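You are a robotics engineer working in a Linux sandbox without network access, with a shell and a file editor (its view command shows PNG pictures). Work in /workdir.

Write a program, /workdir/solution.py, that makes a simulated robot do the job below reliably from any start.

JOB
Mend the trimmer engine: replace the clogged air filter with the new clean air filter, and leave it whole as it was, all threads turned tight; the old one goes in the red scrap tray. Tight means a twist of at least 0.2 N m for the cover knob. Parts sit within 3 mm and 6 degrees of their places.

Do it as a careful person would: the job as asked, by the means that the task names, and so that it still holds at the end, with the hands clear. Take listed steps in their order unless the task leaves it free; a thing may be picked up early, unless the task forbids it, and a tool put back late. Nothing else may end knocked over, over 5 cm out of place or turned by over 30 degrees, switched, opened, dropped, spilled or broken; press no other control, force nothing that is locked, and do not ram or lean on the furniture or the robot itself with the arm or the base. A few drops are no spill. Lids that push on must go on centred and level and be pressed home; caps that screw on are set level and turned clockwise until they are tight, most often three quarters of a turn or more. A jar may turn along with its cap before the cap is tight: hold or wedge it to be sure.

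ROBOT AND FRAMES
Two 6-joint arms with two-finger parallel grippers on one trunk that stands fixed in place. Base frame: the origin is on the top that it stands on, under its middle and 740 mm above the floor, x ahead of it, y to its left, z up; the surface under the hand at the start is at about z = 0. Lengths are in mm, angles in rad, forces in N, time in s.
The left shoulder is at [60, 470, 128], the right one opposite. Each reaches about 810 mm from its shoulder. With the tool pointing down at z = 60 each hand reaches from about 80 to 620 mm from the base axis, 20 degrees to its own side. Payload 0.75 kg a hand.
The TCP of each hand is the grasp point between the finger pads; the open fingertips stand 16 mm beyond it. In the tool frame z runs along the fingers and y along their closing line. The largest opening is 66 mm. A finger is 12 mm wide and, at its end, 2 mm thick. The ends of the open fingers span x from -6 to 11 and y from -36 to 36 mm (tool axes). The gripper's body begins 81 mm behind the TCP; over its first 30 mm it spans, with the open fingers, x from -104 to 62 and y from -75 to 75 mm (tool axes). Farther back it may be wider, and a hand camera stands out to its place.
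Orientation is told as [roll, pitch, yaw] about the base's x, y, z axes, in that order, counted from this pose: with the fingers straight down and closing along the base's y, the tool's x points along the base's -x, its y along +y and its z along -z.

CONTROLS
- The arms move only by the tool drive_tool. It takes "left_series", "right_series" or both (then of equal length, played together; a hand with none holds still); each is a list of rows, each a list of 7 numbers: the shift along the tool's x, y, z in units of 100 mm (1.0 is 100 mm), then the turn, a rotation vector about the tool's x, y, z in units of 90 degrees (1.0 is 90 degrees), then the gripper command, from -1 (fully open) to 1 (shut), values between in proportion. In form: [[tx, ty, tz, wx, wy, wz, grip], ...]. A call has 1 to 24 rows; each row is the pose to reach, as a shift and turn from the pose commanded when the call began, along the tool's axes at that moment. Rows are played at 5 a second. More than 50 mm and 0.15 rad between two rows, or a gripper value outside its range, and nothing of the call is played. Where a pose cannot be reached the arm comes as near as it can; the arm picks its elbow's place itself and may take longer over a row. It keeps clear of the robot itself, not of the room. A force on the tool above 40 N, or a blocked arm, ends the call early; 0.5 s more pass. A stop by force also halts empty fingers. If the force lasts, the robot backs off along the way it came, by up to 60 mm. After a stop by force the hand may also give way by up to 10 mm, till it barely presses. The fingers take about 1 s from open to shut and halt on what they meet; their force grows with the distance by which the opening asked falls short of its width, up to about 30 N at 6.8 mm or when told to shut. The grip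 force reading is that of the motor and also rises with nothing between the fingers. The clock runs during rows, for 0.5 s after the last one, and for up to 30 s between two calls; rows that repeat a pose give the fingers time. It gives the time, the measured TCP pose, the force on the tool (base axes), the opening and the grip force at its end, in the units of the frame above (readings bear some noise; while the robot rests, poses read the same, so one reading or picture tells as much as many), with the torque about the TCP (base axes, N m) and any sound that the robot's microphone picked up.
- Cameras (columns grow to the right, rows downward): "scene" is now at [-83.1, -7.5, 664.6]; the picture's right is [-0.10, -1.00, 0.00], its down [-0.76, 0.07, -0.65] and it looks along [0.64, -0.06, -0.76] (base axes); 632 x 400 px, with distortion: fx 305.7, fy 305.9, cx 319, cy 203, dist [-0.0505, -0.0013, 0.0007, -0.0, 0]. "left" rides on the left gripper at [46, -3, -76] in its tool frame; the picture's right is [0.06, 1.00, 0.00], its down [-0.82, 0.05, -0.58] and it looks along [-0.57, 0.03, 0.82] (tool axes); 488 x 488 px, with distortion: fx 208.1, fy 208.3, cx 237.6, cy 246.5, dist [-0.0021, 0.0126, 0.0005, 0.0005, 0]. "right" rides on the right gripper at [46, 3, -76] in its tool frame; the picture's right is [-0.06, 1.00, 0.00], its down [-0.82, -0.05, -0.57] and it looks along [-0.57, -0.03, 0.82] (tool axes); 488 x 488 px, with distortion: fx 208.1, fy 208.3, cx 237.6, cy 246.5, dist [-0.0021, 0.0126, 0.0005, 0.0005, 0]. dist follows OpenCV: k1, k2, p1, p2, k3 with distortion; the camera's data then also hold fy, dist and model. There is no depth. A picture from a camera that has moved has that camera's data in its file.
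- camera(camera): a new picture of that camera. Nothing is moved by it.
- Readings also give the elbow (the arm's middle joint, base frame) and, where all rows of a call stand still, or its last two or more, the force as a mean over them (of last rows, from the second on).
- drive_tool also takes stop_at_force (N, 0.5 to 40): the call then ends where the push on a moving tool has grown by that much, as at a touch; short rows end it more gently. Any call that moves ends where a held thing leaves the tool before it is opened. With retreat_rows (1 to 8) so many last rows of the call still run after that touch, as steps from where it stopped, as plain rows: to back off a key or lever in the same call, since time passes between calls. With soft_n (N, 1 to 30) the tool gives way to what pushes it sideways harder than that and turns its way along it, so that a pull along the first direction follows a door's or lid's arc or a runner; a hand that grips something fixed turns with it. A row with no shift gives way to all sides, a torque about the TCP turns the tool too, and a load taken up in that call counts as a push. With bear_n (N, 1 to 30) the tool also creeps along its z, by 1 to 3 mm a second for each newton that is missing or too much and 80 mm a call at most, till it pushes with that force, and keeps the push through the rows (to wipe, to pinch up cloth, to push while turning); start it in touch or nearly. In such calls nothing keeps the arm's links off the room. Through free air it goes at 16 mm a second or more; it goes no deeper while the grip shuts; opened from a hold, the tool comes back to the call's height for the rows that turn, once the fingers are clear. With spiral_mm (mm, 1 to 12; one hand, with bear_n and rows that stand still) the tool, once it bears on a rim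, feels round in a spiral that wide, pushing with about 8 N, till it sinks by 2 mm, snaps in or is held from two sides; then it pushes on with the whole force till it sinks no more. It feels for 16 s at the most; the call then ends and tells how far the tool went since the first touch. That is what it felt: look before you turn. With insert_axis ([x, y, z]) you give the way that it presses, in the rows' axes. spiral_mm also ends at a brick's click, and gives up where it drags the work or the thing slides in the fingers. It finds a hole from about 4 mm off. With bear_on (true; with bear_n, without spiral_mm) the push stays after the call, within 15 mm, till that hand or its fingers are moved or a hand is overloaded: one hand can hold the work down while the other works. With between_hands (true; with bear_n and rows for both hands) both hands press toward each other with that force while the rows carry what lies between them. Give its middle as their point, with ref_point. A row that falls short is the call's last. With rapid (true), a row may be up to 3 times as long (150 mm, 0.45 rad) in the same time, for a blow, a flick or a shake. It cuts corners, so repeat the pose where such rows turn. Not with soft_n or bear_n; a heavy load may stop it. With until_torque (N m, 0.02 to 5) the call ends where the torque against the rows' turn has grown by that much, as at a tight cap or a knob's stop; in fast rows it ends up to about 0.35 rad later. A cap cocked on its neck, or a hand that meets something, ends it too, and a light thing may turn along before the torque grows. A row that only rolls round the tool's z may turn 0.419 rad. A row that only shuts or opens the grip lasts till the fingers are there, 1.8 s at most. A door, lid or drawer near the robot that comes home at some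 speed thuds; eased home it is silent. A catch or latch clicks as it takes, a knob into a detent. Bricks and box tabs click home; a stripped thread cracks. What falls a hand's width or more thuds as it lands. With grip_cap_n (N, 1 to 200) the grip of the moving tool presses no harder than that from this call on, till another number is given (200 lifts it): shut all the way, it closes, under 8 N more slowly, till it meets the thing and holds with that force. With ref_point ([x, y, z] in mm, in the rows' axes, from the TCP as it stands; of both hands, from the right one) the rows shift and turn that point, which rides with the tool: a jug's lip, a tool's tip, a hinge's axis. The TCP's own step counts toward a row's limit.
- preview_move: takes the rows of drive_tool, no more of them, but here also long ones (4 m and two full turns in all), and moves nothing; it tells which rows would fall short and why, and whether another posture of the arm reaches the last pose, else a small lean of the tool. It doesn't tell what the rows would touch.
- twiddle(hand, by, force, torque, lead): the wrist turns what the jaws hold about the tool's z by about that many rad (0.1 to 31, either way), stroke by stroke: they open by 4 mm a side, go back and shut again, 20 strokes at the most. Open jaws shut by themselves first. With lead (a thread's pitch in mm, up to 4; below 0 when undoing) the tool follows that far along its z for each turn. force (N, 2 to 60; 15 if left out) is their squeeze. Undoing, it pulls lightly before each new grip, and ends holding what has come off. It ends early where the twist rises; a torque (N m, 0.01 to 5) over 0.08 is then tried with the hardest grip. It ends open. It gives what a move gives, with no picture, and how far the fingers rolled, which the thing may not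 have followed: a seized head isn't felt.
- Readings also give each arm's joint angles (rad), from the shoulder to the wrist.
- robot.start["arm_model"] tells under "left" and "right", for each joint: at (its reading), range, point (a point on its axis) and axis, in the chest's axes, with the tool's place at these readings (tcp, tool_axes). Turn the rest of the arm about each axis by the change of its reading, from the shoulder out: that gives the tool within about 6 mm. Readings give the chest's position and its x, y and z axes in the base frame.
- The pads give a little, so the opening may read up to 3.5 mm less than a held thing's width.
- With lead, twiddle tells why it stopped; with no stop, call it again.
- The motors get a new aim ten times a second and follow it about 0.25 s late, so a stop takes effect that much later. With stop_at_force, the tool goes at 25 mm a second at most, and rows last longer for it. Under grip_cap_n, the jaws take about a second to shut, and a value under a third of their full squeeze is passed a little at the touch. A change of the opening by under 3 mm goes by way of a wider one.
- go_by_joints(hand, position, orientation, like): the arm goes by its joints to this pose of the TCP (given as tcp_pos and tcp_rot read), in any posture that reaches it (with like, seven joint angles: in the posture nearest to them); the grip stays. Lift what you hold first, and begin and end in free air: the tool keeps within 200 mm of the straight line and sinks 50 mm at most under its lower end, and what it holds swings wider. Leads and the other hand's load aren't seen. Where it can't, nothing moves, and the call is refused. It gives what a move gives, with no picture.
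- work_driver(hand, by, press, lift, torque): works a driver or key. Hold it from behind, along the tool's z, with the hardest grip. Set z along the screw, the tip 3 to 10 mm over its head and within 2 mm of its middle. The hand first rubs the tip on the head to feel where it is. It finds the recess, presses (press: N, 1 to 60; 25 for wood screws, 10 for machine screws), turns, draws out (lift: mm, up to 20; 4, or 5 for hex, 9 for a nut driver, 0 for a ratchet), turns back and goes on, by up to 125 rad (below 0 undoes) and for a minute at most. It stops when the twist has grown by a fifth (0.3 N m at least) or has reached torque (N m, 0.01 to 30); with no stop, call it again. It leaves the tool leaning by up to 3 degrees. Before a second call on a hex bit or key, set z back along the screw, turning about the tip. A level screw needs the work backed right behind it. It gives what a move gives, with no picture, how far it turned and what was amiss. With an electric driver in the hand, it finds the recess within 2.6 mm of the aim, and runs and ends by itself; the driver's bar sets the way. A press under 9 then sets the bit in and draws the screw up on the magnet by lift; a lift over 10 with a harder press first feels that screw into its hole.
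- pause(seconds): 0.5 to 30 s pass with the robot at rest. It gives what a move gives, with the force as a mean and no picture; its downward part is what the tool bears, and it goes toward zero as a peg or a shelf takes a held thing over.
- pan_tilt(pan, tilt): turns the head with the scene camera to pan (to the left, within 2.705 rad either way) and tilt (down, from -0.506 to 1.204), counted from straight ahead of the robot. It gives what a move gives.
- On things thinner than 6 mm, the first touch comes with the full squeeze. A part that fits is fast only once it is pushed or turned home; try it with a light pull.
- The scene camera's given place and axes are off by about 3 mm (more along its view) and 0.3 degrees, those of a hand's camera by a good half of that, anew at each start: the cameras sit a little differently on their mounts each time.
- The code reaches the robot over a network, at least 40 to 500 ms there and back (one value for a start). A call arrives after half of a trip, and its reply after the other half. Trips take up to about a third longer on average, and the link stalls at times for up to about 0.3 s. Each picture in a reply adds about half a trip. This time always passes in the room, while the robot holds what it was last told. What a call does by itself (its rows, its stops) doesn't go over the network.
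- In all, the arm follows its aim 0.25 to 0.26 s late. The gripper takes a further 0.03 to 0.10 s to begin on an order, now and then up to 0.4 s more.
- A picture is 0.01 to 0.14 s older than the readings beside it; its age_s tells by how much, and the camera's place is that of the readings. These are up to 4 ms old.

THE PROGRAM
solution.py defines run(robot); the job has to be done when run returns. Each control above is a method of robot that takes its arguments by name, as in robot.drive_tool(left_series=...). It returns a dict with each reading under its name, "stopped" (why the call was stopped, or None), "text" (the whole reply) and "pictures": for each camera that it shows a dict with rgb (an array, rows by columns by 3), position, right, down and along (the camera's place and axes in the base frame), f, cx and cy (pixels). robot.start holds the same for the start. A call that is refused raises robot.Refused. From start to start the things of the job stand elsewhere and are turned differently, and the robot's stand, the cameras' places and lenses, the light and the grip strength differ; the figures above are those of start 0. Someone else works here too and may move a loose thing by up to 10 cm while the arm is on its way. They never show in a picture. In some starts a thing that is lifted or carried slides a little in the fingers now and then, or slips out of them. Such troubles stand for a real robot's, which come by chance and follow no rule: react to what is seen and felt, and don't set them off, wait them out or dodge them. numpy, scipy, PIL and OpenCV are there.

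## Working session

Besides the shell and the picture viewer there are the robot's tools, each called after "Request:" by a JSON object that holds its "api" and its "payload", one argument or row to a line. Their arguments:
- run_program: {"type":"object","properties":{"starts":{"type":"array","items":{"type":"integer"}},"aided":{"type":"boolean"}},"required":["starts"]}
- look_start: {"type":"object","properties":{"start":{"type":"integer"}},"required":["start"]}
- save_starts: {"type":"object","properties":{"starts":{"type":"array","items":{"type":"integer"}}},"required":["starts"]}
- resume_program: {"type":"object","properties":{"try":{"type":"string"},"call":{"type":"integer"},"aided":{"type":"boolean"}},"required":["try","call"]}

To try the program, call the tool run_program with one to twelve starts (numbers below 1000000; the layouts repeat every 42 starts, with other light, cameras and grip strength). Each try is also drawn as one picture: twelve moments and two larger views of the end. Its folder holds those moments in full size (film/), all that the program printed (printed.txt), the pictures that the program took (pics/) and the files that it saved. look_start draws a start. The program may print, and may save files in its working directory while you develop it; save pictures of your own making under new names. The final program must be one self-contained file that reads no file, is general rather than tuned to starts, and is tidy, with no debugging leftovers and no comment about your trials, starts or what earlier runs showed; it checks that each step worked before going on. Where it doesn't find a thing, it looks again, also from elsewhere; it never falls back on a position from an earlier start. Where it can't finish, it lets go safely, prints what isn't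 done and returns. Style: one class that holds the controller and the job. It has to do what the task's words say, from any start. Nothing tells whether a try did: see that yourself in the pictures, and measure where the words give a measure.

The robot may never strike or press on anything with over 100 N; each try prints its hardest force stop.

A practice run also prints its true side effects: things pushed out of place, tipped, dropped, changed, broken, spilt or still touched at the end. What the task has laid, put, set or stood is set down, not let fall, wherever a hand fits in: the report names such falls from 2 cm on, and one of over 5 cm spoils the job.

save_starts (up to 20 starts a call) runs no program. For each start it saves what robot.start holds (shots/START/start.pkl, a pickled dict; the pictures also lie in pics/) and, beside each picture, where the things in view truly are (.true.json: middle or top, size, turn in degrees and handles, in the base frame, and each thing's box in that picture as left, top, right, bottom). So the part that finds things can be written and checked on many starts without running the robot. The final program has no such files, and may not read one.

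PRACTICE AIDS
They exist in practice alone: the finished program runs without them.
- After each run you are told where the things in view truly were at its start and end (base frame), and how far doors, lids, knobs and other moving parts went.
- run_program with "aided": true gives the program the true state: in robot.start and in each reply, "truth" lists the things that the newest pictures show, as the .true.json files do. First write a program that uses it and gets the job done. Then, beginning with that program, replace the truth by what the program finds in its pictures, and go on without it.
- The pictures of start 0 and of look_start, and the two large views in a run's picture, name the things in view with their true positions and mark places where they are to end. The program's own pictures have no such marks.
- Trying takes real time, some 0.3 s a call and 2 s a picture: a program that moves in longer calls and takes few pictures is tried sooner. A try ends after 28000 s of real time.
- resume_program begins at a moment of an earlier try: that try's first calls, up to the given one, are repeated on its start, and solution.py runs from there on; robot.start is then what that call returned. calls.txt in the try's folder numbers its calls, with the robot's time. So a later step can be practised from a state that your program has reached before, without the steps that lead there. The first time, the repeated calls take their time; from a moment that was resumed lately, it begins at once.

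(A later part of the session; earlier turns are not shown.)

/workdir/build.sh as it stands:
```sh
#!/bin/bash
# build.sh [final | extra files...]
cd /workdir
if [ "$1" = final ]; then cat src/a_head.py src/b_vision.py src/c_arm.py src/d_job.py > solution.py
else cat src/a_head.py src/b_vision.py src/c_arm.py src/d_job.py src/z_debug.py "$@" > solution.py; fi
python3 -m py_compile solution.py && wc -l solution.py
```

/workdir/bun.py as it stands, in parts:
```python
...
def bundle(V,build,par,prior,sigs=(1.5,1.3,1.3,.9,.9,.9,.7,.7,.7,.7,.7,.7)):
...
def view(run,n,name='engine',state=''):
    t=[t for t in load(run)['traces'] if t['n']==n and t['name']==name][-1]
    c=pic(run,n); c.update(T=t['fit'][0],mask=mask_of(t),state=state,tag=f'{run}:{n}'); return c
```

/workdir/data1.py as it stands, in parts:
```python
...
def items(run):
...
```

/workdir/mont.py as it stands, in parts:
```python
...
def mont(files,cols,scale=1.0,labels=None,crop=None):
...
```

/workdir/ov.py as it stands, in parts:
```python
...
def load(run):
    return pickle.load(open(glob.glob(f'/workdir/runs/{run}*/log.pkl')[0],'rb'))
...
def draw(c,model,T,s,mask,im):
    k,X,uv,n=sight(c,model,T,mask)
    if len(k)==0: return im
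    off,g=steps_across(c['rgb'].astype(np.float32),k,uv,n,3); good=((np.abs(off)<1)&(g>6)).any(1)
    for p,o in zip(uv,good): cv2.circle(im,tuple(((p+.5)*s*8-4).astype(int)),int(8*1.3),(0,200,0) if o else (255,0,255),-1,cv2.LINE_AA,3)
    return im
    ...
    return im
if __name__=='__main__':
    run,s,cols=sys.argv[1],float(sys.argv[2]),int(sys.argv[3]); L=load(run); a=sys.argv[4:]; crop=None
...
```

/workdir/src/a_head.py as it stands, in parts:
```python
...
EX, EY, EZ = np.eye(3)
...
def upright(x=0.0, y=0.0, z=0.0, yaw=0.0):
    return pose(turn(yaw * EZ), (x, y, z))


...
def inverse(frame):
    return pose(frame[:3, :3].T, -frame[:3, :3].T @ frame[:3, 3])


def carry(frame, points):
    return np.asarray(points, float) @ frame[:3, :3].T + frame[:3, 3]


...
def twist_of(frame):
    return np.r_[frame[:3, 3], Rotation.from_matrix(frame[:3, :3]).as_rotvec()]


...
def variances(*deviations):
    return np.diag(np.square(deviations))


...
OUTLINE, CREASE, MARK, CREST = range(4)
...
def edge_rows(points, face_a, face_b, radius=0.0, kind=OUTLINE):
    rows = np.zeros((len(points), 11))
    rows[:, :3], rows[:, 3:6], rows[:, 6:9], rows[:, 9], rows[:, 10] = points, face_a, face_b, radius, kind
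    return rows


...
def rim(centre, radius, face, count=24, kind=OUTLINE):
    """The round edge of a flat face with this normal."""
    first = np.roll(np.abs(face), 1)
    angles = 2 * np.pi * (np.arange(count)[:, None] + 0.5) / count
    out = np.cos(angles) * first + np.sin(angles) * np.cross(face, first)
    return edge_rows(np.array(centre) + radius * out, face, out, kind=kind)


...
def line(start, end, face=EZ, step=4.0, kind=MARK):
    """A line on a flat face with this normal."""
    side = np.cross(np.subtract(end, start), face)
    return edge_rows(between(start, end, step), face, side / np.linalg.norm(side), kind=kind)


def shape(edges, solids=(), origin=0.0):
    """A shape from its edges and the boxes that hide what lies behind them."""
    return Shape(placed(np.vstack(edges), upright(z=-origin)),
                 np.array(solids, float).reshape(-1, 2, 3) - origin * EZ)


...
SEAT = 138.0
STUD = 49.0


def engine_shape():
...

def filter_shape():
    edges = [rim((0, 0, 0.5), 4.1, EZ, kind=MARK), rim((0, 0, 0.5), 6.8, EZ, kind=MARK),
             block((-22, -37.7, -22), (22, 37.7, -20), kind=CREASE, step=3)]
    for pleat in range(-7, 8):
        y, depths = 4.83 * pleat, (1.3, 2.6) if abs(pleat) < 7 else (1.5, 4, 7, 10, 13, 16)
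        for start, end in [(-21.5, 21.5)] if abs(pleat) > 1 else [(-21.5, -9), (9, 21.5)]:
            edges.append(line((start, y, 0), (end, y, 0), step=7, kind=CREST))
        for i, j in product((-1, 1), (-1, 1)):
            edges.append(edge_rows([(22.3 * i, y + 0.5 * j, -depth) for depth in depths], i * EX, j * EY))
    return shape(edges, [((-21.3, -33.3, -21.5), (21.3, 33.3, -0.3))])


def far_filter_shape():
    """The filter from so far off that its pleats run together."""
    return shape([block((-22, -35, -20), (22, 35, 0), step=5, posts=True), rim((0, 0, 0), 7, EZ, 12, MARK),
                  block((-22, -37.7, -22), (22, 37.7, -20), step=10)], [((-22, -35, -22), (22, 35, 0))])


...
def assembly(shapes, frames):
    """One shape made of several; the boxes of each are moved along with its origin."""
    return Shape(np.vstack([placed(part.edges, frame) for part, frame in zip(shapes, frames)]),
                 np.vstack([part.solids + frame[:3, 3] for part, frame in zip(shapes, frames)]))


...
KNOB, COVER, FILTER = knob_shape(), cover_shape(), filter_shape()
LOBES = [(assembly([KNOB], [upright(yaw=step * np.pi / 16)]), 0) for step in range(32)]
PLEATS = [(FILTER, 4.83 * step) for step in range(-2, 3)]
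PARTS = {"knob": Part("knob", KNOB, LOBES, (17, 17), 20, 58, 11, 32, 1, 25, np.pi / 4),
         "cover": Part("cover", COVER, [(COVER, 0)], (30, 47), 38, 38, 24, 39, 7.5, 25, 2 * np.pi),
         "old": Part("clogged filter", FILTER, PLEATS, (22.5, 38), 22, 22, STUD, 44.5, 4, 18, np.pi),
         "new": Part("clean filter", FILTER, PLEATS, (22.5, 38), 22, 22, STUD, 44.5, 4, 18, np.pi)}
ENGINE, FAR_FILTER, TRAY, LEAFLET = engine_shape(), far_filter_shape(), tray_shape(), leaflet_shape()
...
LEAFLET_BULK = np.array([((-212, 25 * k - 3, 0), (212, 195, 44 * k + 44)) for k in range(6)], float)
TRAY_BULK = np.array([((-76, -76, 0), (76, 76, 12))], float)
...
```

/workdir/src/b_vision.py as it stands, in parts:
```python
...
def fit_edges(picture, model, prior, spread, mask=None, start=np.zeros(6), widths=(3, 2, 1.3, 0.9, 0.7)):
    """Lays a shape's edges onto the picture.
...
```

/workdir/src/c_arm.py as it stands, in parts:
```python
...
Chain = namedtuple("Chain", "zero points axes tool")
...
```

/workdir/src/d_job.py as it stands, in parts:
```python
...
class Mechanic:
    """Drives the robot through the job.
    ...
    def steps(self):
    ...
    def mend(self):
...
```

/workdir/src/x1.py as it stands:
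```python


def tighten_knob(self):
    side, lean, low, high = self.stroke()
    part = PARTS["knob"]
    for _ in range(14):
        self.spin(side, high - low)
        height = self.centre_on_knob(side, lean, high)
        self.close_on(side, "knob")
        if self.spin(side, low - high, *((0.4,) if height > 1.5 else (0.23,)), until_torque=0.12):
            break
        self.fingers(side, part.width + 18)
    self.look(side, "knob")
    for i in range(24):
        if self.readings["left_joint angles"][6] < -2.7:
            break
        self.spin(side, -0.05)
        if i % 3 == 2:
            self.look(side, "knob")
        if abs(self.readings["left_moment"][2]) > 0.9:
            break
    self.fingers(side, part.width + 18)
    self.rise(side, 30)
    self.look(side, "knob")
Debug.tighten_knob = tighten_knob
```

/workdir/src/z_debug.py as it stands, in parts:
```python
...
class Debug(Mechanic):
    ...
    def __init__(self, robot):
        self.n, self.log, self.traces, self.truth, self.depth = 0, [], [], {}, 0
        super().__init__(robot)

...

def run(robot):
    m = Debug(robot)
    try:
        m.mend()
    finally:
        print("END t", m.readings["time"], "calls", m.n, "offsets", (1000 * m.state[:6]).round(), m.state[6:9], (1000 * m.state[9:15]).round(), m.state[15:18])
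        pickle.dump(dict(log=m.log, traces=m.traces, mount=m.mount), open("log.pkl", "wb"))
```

View /workdir/v/a.png

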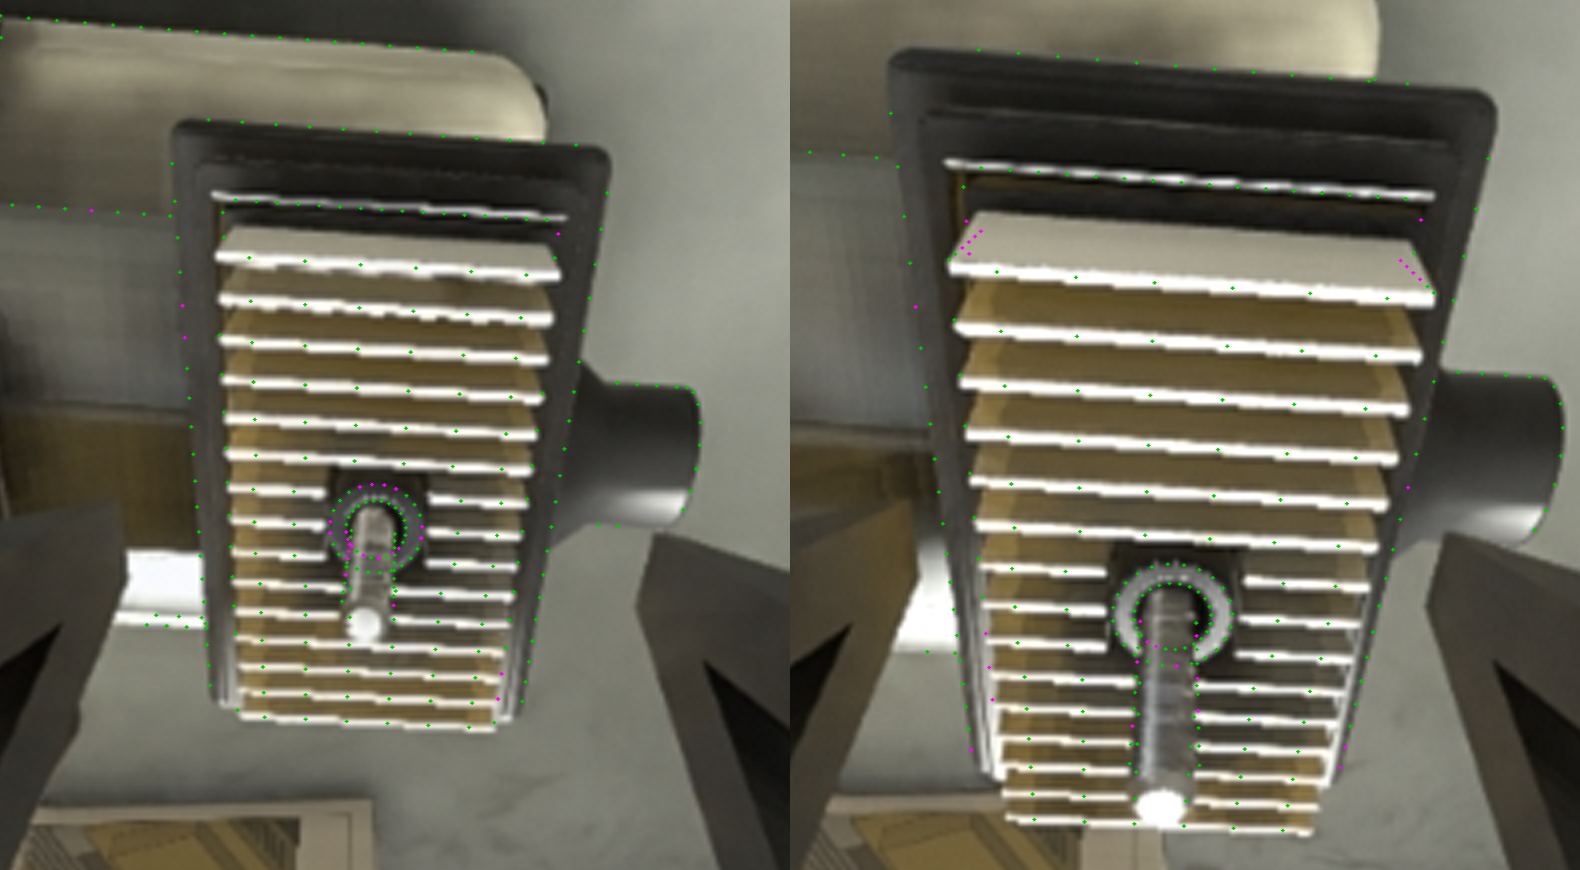

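```bash
cd /workdir; cat > b1.py <<'EOF'
from bun import *
def fshape(p):
    edges = [rim((0, 0, p['rz']), p['r1'], EZ, kind=MARK), rim((0, 0, p['rz']), p['r2'], EZ, kind=MARK)]
    for pleat in range(-7, 8):
        y, depths = p['len']/7 * pleat, (1.3, 2.6) if abs(pleat) < 7 else (1.5, 4, 7, 10)
        for start, end in [(-20.5, 20.5)] if abs(pleat) > 1 else [(-20.5, -9), (9, 20.5)]:
            edges.append(line((start, y, p['cz']), (end, y, p['cz']), step=7, kind=CREST))
        for i, j in product((-1, 1), (-1, 1)):
            edges.append(edge_rows([(p['w'] * i, y + j*(0.5+p['s']/10*depth), -depth) for depth in depths], i * EX, j * EY))
    return shape(edges, [((-20.8, -33.3, -21.5), (20.8, 33.3, -0.8))])
def build(p,st):
    if st=='h': return fshape(p)
    return assembly([ENGINE,fshape(p)],[np.eye(4),upright(p['x_'+st],p['y_'+st],22,p['a_'+st]/50)])
def views():
    V=[view('014_start0',n,state='a') for n in(102,104,106,108,111,113,115)]+[view('013_start0',n,state='a') for n in(101,103,106,108,110)]+[view('014_start6',n,state='b') for n in(104,106,108,111,113,115)]
    V2=[view('014_start6',n,state='c') for n in(178,182,184)]+[view('014_start6',n,state='d') for n in(208,212,214,217,219,221)]+[view('014_start6',265,state='e')]
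    return V,V2
if __name__=='__main__':
    V,V2=views()
    base=dict(rz=0,r1=4.3,r2=6.8,len=33.7,cz=0,w=21.5,s=1)
    for W,sts in((V,'ab'),(V2,'cde'),(V+V2,'abcde')):
        par={**base,**{k+'_'+s:0 for k in'xya' for s in sts}}
        par=bundle(W,build,par,dict(x=.7,y=.7))
    for c in V+V2:
        st=c['state']; T=c['T']@upright(par['x_'+st],par['y_'+st],22,par['a_'+st]/50)
        f=fit_edges(c,fshape(par),T,variances(2,2,2,.05,.05,.05),c['mask'],widths=(1.5,1,.7,.7,.7)); t=twist_of(inverse(T)@f.frame)
        print(c['tag'],round(f.support,2),f.count,t[:3],np.degrees(t[3:]),'mouth',carry(inverse(T)@f.frame,(0,0,-22))[:2])
    cv2.imwrite('v/a.png',mont([draw(c,build(par,c['state']),c['T'],4,c['mask'],cv2.resize(c['rgb'][...,::-1],None,fx=4,fy=4,interpolation=cv2.INTER_CUBIC))[280:1150,560:1350] for c in (V[4],V2[7])],2,1,['','']))
EOF
rm -f v/a.png; python3 b1.py
```

```text
rz=0.02(0.22) r1=4.38(0.04) r2=6.83(0.03) len=33.73(0.09) cz=-0.26(0.22) w=21.05(0.06) s=1.54(0.14) x_a=0.03(0.03) x_b=0.54(0.06) y_a=0.31(0.16) y_b=0.08(0.09) a_a=-0.11(0.06) a_b=0.18(0.09)
support 0.782 [0.69 0.7  0.7  0.7  0.74 0.77 0.79 0.8 ]
rz=-0.24(0.36) r1=4.37(0.04) r2=6.69(0.05) len=33.86(0.12) cz=-0.71(0.35) w=21.11(0.08) s=1.75(0.13) x_c=-0.40(0.08) x_d=-0.43(0.05) x_e=-0.06(0.13) y_c=0.00(0.17) y_d=0.11(0.18) y_e=0.21(0.20) a_c=0.01(0.13) a_d=-0.02(0.08) a_e=0.24(0.23)
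support 0.841 [0.83 0.83 0.83 0.83 0.83 0.84 0.85 0.85]
rz=-0.09(0.19) r1=4.37(0.03) r2=6.79(0.03) len=33.78(0.07) cz=-0.42(0.19) w=21.06(0.05) s=1.72(0.10) x_a=0.01(0.03) x_b=0.54(0.06) x_c=-0.38(0.08) x_d=-0.44(0.05) x_e=-0.05(0.13) y_a=0.42(0.13) y_b=0.04(0.08) y_c=-0.11(0.11) y_d=-0.03(0.11) y_e=0.08(0.15) a_a=-0.12(0.06) a_b=0.18(0.09) a_c=-0.00(0.13) a_d=0.01(0.08) a_e=0.21(0.23)
support 0.801 [0.68 0.7  0.7  0.7  0.74 0.77 0.79 0.8 ]
014_start0:102 0.77 188 [ 0.11  0.2  -0.64] [0.99 0.41 0.28] mouth [-0.05  0.58]
014_start0:104 0.85 168 [ 0.01  0.25 -0.43] [ 0.58 -0.16 -0.13] mouth [0.07 0.47]
014_start0:106 0.85 168 [-0.02  0.28 -0.5 ] [ 0.67 -0.13 -0.13] mouth [0.03 0.54]
014_start0:108 0.83 168 [-0.09  0.23 -0.45] [ 0.51 -0.22 -0.14] mouth [-0.01  0.43]
014_start0:111 0.83 168 [-0.03 -0.01  0.01] [-0.03 -0.23 -0.13] mouth [ 0.06 -0.02]
014_start0:113 0.86 168 [-0.01  0.09 -0.09] [0.21 0.09 0.07] mouth [-0.04  0.17]
014_start0:115 0.84 168 [-0.04  0.13 -0.17] [ 0.19 -0.16 -0.15] mouth [0.02 0.2 ]
013_start0:101 0.77 189 [ 0.06  0.19 -0.61] [0.84 0.38 0.24] mouth [-0.09  0.51]
013_start0:103 0.81 168 [-0.02  0.2  -0.41] [ 0.45 -0.23 -0.07] mouth [0.07 0.38]
013_start0:106 0.85 168 [-0.03  0.1  -0.13] [ 0.12 -0.13 -0.09] mouth [0.03 0.15]
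013_start0:108 0.85 168 [-0.   -0.03  0.04] [-0.07  0.14  0.18] mouth [-0.06 -0.05]
013_start0:110 0.85 168 [-0.01 -0.02  0.01] [-0.13 -0.17 -0.11] mouth [ 0.05 -0.07]
014_start6:104 0.77 155 [-0.01  0.08  0.62] [ 0.28  0.22 -0.03] mouth [-0.09  0.18]
014_start6:106 0.71 160 [-0.11 -0.01 -0.17] [-0.46  0.26  0.13] mouth [-0.21 -0.19]
014_start6:108 0.74 158 [-0.06  0.02  0.1 ] [-0.06  0.16 -0.05] mouth [-0.12 -0.  ]
014_start6:111 0.69 156 [0.08 0.09 0.43] [ 0.4   0.87 -0.16] mouth [-0.25  0.25]
014_start6:113 0.69 155 [ 0.1   0.01 -0.09] [-0.51  0.9  -0.09] mouth [-0.25 -0.18]
014_start6:115 0.68 158 [0.08 0.03 0.13] [-0.3   0.67 -0.1 ] mouth [-0.18 -0.08]
014_start6:178 0.87 168 [-0.02  0.02 -0.08] [0.08 0.42 0.22] mouth [-0.18  0.05]
014_start6:182 0.86 178 [ 0.02 -0.04  0.13] [-0.02  0.06 -0.01] mouth [ 0.   -0.05]
014_start6:184 0.89 177 [ 0.   -0.04  0.1 ] [-0.16 -0.81 -0.35] mouth [ 0.31 -0.1 ]
014_start6:208 0.87 158 [ 0.04  0.01 -0.04] [0.11 0.94 0.39] mouth [-0.32  0.05]
014_start6:212 0.88 176 [ 0.08 -0.02  0.12] [-0.09  0.12  0.09] mouth [ 0.03 -0.06]
014_start6:214 0.89 177 [ 0.06 -0.08  0.21] [-0.25 -0.91 -0.48] mouth [ 0.41 -0.17]
014_start6:217 0.89 168 [-0.01 -0.02  0.03] [0.03 0.23 0.13] mouth [-0.1  -0.01]
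014_start6:219 0.9 168 [-0.04  0.01 -0.02] [-0.02  0.24  0.15] mouth [-0.13 -0.  ]
014_start6:221 0.88 168 [-0.02  0.01 -0.  ] [0.03 0.18 0.1 ] mouth [-0.09  0.02]
014_start6:265 0.86 172 [ 0.    0.02 -0.06] [0.02 0.67 0.22] mouth [-0.25  0.03]
```

View /workdir/v/a.png

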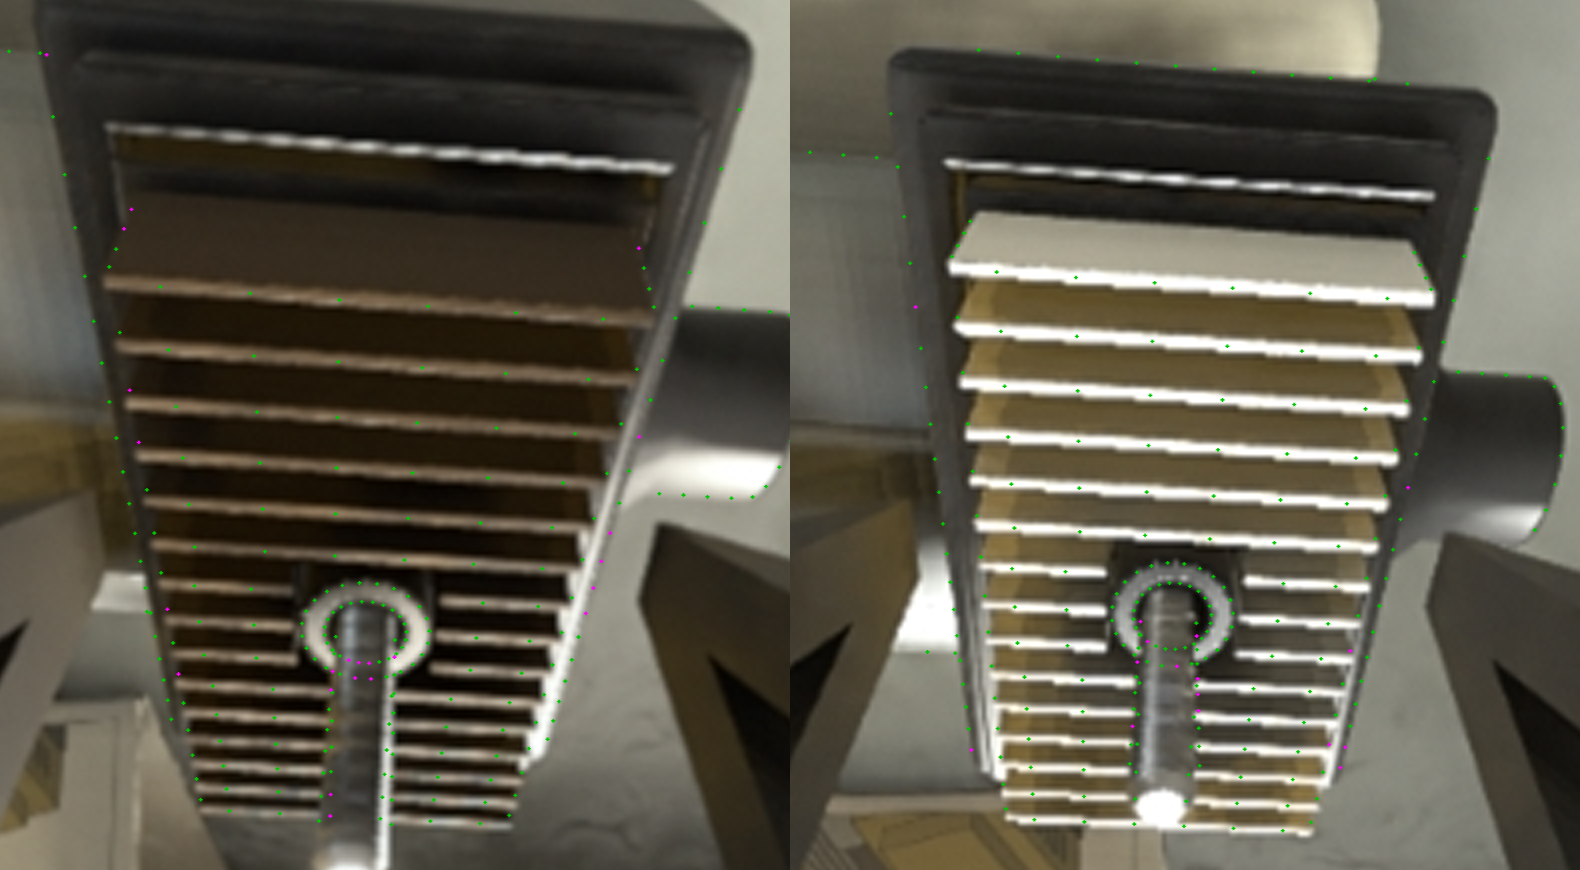

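```bash
cd /workdir; python3 - <<'EOF'
import re
s=open('src/a_head.py').read()
a=s.index('def filter_shape():'); b=s.index('def far_filter_shape():')
s=s[:a]+'''def filter_shape():
    edges = [rim((0, 0, 0), radius, EZ, kind=MARK) for radius in (4.35, 6.8)]
    for pleat in range(-7, 8):
        y, depths = PLEAT * pleat, (1.3, 2.6) if abs(pleat) < 7 else (1.5, 4, 7, 10)
        for start, end in [(-20.5, 20.5)] if abs(pleat) > 1 else [(-20.5, -9), (9, 20.5)]:
            edges.append(line((start, y, -0.4), (end, y, -0.4), step=7, kind=CREST))
        for i, j in product((-1, 1), (-1, 1)):
            points = [(21.05 * i, y + j * (0.5 + 0.17 * depth), -depth) for depth in depths]
            edges.append(edge_rows(points, i * EX, (0, 0.986 * j, 0.168)))
    return shape(edges, [((-20.5, -33.3, -21.5), (20.5, 33.3, -0.8))])


'''+s[b:]
s=s.replace('STUD = 49.0\n','STUD = 49.0\nPLEAT = 4.825\n').replace('(FILTER, 4.83 * step)','(FILTER, PLEAT * step)')
s=s.replace('(22.5, 38), 22, 22, STUD, 44.5, 4, 18','(23.5, 38.5), 22, 22, STUD, 44.5, 1.5, 20')
open('src/a_head.py','w').write(s)
s=open('src/z_debug.py').read()
s=s.replace('''        self.n, self.log,''','''        self.snaps = {}
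        self.n, self.log,''')
s=s.replace('''def run(robot):
    m = Debug(robot)
    try:
        m.mend()''','''RESUME = None


def _steps(self):
    def wrap(index, step):
        def go():
            self.snaps[self.n] = pickle.dumps({**{k: v for k, v in self.__dict__.items() if k not in ("robot", "log", "traces", "snaps", "readings")}, "first": index})
            print(f"STEP {index} at n={self.n}")
            step()
        return go
    return [(title, wrap(i, step)) for i, (title, step) in enumerate(Mechanic.steps(self))][getattr(self, "first", 0):]


Debug.steps = _steps


def run(robot):
    if RESUME:
        import base64, zlib
        m = Debug.__new__(Debug)
        m.__dict__.update(pickle.loads(zlib.decompress(base64.b64decode(RESUME))), robot=robot, readings=robot.start, log=[], traces=[], snaps={})
        m.scenery = [(f, TRAY_BULK if len(b) == 1 else LEAFLET_BULK) for f, b in m.scenery]
    else:
        m = Debug(robot)
    try:
        m.mend()''').replace('mount=m.mount)','mount=m.mount, snaps=m.snaps)')
open('src/z_debug.py','w').write(s)
open('res.py','w').write('''# res.py RUN n : writes src/r.py with that snapshot
import sys,pickle,glob,zlib,base64
L=pickle.load(open(glob.glob(f'/workdir/runs/{sys.argv[1]}*/log.pkl')[0],'rb'))
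print(list(L['snaps']))
if len(sys.argv)>2: open('/workdir/src/r.py','w').write('\\n\\nRESUME = %r\\n'%base64.b64encode(zlib.compress(L['snaps'][int(sys.argv[2])])))
''')
EOF
cat > b2.py <<'EOF'
from b1 import *
V,V2=views(); par={k+'_'+s:0 for k in'xya' for s in 'abcde'}
bd=lambda p,st: assembly([ENGINE,FILTER],[np.eye(4),upright(p['x_'+st],p['y_'+st],22,p['a_'+st]/50)])
par=bundle(V+V2,bd,par,dict(x=.7,y=.7),(1.3,1,.7,.7,.7)); E=[]
for c in V+V2:
    st=c['state']; T=c['T']@upright(par['x_'+st],par['y_'+st],22,par['a_'+st]/50)
    f=fit_edges(c,FILTER,T,variances(2,2,2,.05,.05,.05),c['mask'],widths=(1.5,1,.7,.7,.7)); t=twist_of(inverse(T)@f.frame); E.append(np.r_[f.support,f.count,t[:3],np.degrees(t[3:])])
print(np.mean(E,0),np.std(E,0))
EOF
python3 b2.py; ./build.sh src/x1.py; head -5 runs/014_start6/calls.txt; tail -3 runs/014_start6/calls.txt; tail -3 runs/014_start6/printed.txt
```

```text
x_a=0.07(0.03) x_b=0.51(0.05) x_c=-0.40(0.07) x_d=-0.46(0.04) x_e=-0.07(0.11) y_a=0.36(0.04) y_b=0.06(0.07) y_c=-0.15(0.08) y_d=-0.08(0.06) y_e=0.04(0.13) a_a=-0.06(0.05) a_b=0.23(0.08) a_c=0.01(0.11) a_d=0.02(0.07) a_e=0.10(0.19)
support 0.806 [0.7  0.71 0.71 0.72 0.75 0.78 0.79 0.8 ]
[  0.83 195.     0.    -0.06   0.21  -0.32   0.15  -0.02] [0.06 2.78 0.09 0.2  0.55 0.47 0.36 0.18]
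1530 solution.py
1 3.6 s drive_tool
2 4.0 s camera
3 8.2 s drive_tool
4 8.6 s camera
5 10.3 s pan_tilt
266 435.4 s drive_tool
267 437.0 s drive_tool
268 441.6 s drive_tool
Not done: fit the clean filter; fit the cover; start the knob on its thread; tighten the knob
    d268 t442 l to [260. 423. 310.] err [-2.9  2.8 -0.5] [0.7 0.2 0.3] F [5.1, -1.4, 4.0] w 65.5 n 18 
END t 441.6 calls 268 offsets [ 23.  13.   1. -45. -34.  30.] [-0.5 -0.7  4.2] [ -4.   1.  -1. -19.   2.  26.] [-0.1  0.5 -0.8]
```

Request:
{"api": "run_program", "payload": {
  "starts": [6],
  "aided": true
}}

```text
start 6: the program crashed; ended at 0 s after 0 calls; force stops 0; side effects: none; picture: runs/015_start6/film.png
truly, at the start (base frame, mm): trimmer engine middle [241.0, -30.0, 99.0], turned -97.0 degrees; clean air filter middle [386.0, 321.0, 15.0], turned -95.0 degrees; filter cover middle [249.0, 22.0, 157.0], turned -97.0 degrees; cover knob middle [249.0, 22.0, 186.0], turned -97.0 degrees; scrap tray top [278.0, -266.0, 4.0], turned -78.0 degrees; engine leaflet middle [519.0, -203.0, 133.0], turned -90.0 degrees; red scrap tray middle [278.0, -266.0, 6.0], turned -78.0 degrees; blue spares tray middle [386.0, 321.0, 6.0], turned -95.0 degrees
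truly, at the end (base frame, mm): trimmer engine middle [241.0, -30.0, 99.0], turned -97.0 degrees; clean air filter middle [386.0, 321.0, 15.0], turned -95.0 degrees; filter cover middle [249.0, 22.0, 157.0], turned -97.0 degrees; cover knob middle [249.0, 22.0, 186.0], turned -97.0 degrees; scrap tray top [278.0, -266.0, 4.0], turned -78.0 degrees; engine leaflet middle [519.0, -203.0, 133.0], turned -90.0 degrees; red scrap tray middle [278.0, -266.0, 6.0], turned -78.0 degrees; blue spares tray middle [386.0, 321.0, 6.0], turned -95.0 degrees
END t 0.0 calls 0 offsets [0. 0. 0. 0. 0. 0.] [0. 0. 0.] [0. 0. 0. 0. 0. 0.] [0. 0. 0.]
Traceback (most recent call last):
  File "solution.py", line 1502, in run
    m.mend()
    ~~~~~~^^
  File "solution.py", line 1380, in mend
    step()
    ~~~~^^
  File "solution.py", line 1483, in go
    self.snaps[self.n] = pickle.dumps({**{k: v for k, v in self.__dict__.items() if k not in ("robot", "log", "traces", "snaps", "readings")}, "first": index})
                         ~~~~~~~~~~~~^^^^^^^^^^^^^^^^^^^^^^^^^^^^^^^^^^^^^^^^^^^^^^^^^^^^^^^^^^^^^^^^^^^^^^^^^^^^^^^^^^^^^^^^^^^^^^^^^^^^^^^^^^^^^^^^^^^^^^^^^^
_pickle.PicklingError: Can't pickle <class '<run_path>.Chain'>: import of module '<run_path>' failed
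```

```bash
cd /workdir; python3 - <<'EOF'
s=open('src/z_debug.py').read()
s=s.replace('''"readings")}, "first": index})''','''"readings")}, "first": index, "chain": {k: tuple(v) for k, v in self.chain.items()}})''')
s=s.replace('''        m.scenery = [''','''        m.chain = {k: Chain(*v) for k, v in m.chain.items()}
        m.scenery = [''')
open('src/z_debug.py','w').write(s)
EOF
./build.sh src/x1.py
```

```text
1531 solution.py
```

Request:
{"api": "run_program", "payload": {
  "starts": [6],
  "aided": true
}}

```text
start 6: the program ran to its end; ended at 380 s after 207 calls; force stops 0; side effects: none; picture: runs/016_start6/film.png
truly, at the start (base frame, mm): trimmer engine middle [241.0, -30.0, 99.0], turned -97.0 degrees; clean air filter middle [386.0, 321.0, 15.0], turned -95.0 degrees; filter cover middle [249.0, 22.0, 157.0], turned -97.0 degrees; cover knob middle [249.0, 22.0, 186.0], turned -97.0 degrees; scrap tray top [278.0, -266.0, 4.0], turned -78.0 degrees; engine leaflet middle [519.0, -203.0, 133.0], turned -90.0 degrees; red scrap tray middle [278.0, -266.0, 6.0], turned -78.0 degrees; blue spares tray middle [386.0, 321.0, 6.0], turned -95.0 degrees
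truly, at the end (base frame, mm): trimmer engine middle [241.0, -30.0, 99.0], turned -97.0 degrees; clean air filter middle [249.0, 23.0, 149.0], turned -97.0 degrees; filter cover middle [297.0, 226.0, 25.0], turned -142.0 degrees; cover knob middle [386.0, 191.0, 10.0], turned 23.0 degrees; clogged air filter middle [275.0, -262.0, 15.0], turned 12.0 degrees; scrap tray top [279.0, -266.0, 4.0], turned -78.0 degrees; red scrap tray middle [279.0, -266.0, 6.0], turned -78.0 degrees; blue spares tray middle [387.0, 321.0, 6.0], turned -95.0 degrees; engine leaflet middle [519.0, -203.0, 133.0], turned -90.0 degrees; blue t-shirt middle [396.0, 696.0, 2.0], its own corners (two of the hem, then the upper outer ends) [[229.0, 465.0, 2.0], [562.0, 465.0, 2.0], [648.0, 811.0, 3.0], [144.0, 811.0, 3.0]], the middle of its top edge [396.0, 899.0, 2.0], 100% lying open
): the held thing left the tool; the commanded pose is now the measured one']
Trouble at 'fit the cover': the cover has left the fingers
[recover ] n=192 t=353
    d194 t358 l to [245. 255. 299.] err [-0.8  1.7 -0. ] [-0.1 -0.1 -0.2] F [-3.3, 4.5, -5.3] w 66.1 n 5 
STEP 6 at n=194
[search cover] n=194 t=358
    d195 t361 l to [232. 271. 200.] err [0.1 1.  0.1] [ 0.2 -0.6 -0.5] F [4.5, -3.8, 3.5] w 66.1 n 14 
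    p196 engine/ sup 0.86 n 55 strain 1 [-0.5  1.4 -1.1] [-0.   0.1  0.3]
   places [(np.float64(0.67), array([303., 227.])), (np.float64(0.52), array([298., 233.])), (np.float64(0.35), array([363., 360.])), (np.float64(0.32), array([334., 349.]))]
[visit cover] n=196 t=361
    d197 t366 l to [289. 241. 130.] err [ 1.9  1.  -0.3] [-0.2 -0.4 -0.4] F [-4.7, 4.0, -1.8] w 66.1 n 4 
    p198 engine/ sup 0.00 n 0 strain 0 [0. 0. 0.] [0. 0. 0.]
    p198 cover/table sup 0.53 n 148 strain 4 [ 2.3 -1.9  2.5] [-0.4  0.5 -1. ]
[visit cover] n=198 t=366
    d199 t368 l to [284. 247. 130.] err [-0.1  0.4 -1.3] [ 0.  -0.  -0.2] F [5.1, -5.1, -0.1] w 66.1 n 1 
    p200 engine/ sup 0.00 n 0 strain 0 [0. 0. 0.] [0. 0. 0.]
    p200 cover/table sup 0.57 n 167 strain 6 [3.  6.6 3.4] [-0.3  0.6 -1.9]
      = T cover [297.0, 226.0, 25.0] -142.0 12 est [299.9 226.   21.1]
[plan cover] n=200 t=368
   -> ['left', ([0.0, -2.0, 8.0], 90, [0.0, 0.2]), ([253.0, 24.0, 176.0], -97, [0.0, 0.0]), True] 0.0s
[reach_for left cover] n=200 t=368
    d201 t370 l to [299. 228. 123.] err [-0.5  1.8  0.4] [-0.2  0.  -0.4] F [5.5, -5.8, -0.7] w 66.1 n 3 
    p202 engine/ sup 0.75 n 12 strain 1 [ 0.  -1.1 -0.5] [-0.1  0.1 -0.1]
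    p202 cover/table sup 0.57 n 148 strain 8 [ 1.  -1.   1.9] [-0.5  0.3  1.7]
      = T cover [297.0, 226.0, 25.0] -142.0 12 est [298.5 226.2  22.1]
    d203 t373 l to [297. 228.  77.] err [-1.2  0.2 -0.9] [ 0.3 -0.2 -0.2] F [1.9, -1.9, 2.4] w 56.9 n 3 
    p204 engine/ sup 0.00 n 0 strain 0 [0. 0. 0.] [0. 0. 0.]
    p204 cover/table sup 0.44 n 166 strain 4 [1.  0.4 0. ] [-0.4 -0.1  0.1]
Trouble at 'fit the cover': the cover isn't where it was
[recover ] n=204 t=373
    d206 t377 l to [296. 228. 116.] err [-1.5  1.3 -1.3] [ 0.   0.2 -0.1] F [0.2, -0.9, -5.8] w 66.1 n 5 
Not done: fit the cover; start the knob on its thread; tighten the knob
    d207 t380 l to [260. 423. 310.] err [-1.   1.8  0. ] [ 1.2 -0.3  0. ] F [1.5, 0.9, -4.0] w 66.1 n 11 
END t 380.0 calls 207 offsets [ 21.   7.   7. -43. -40.  22.] [-0.9 -0.3  1.6] [ -4.   6.  -1. -20.  -2.  28.] [-0.3  0.3 -0.5]
```

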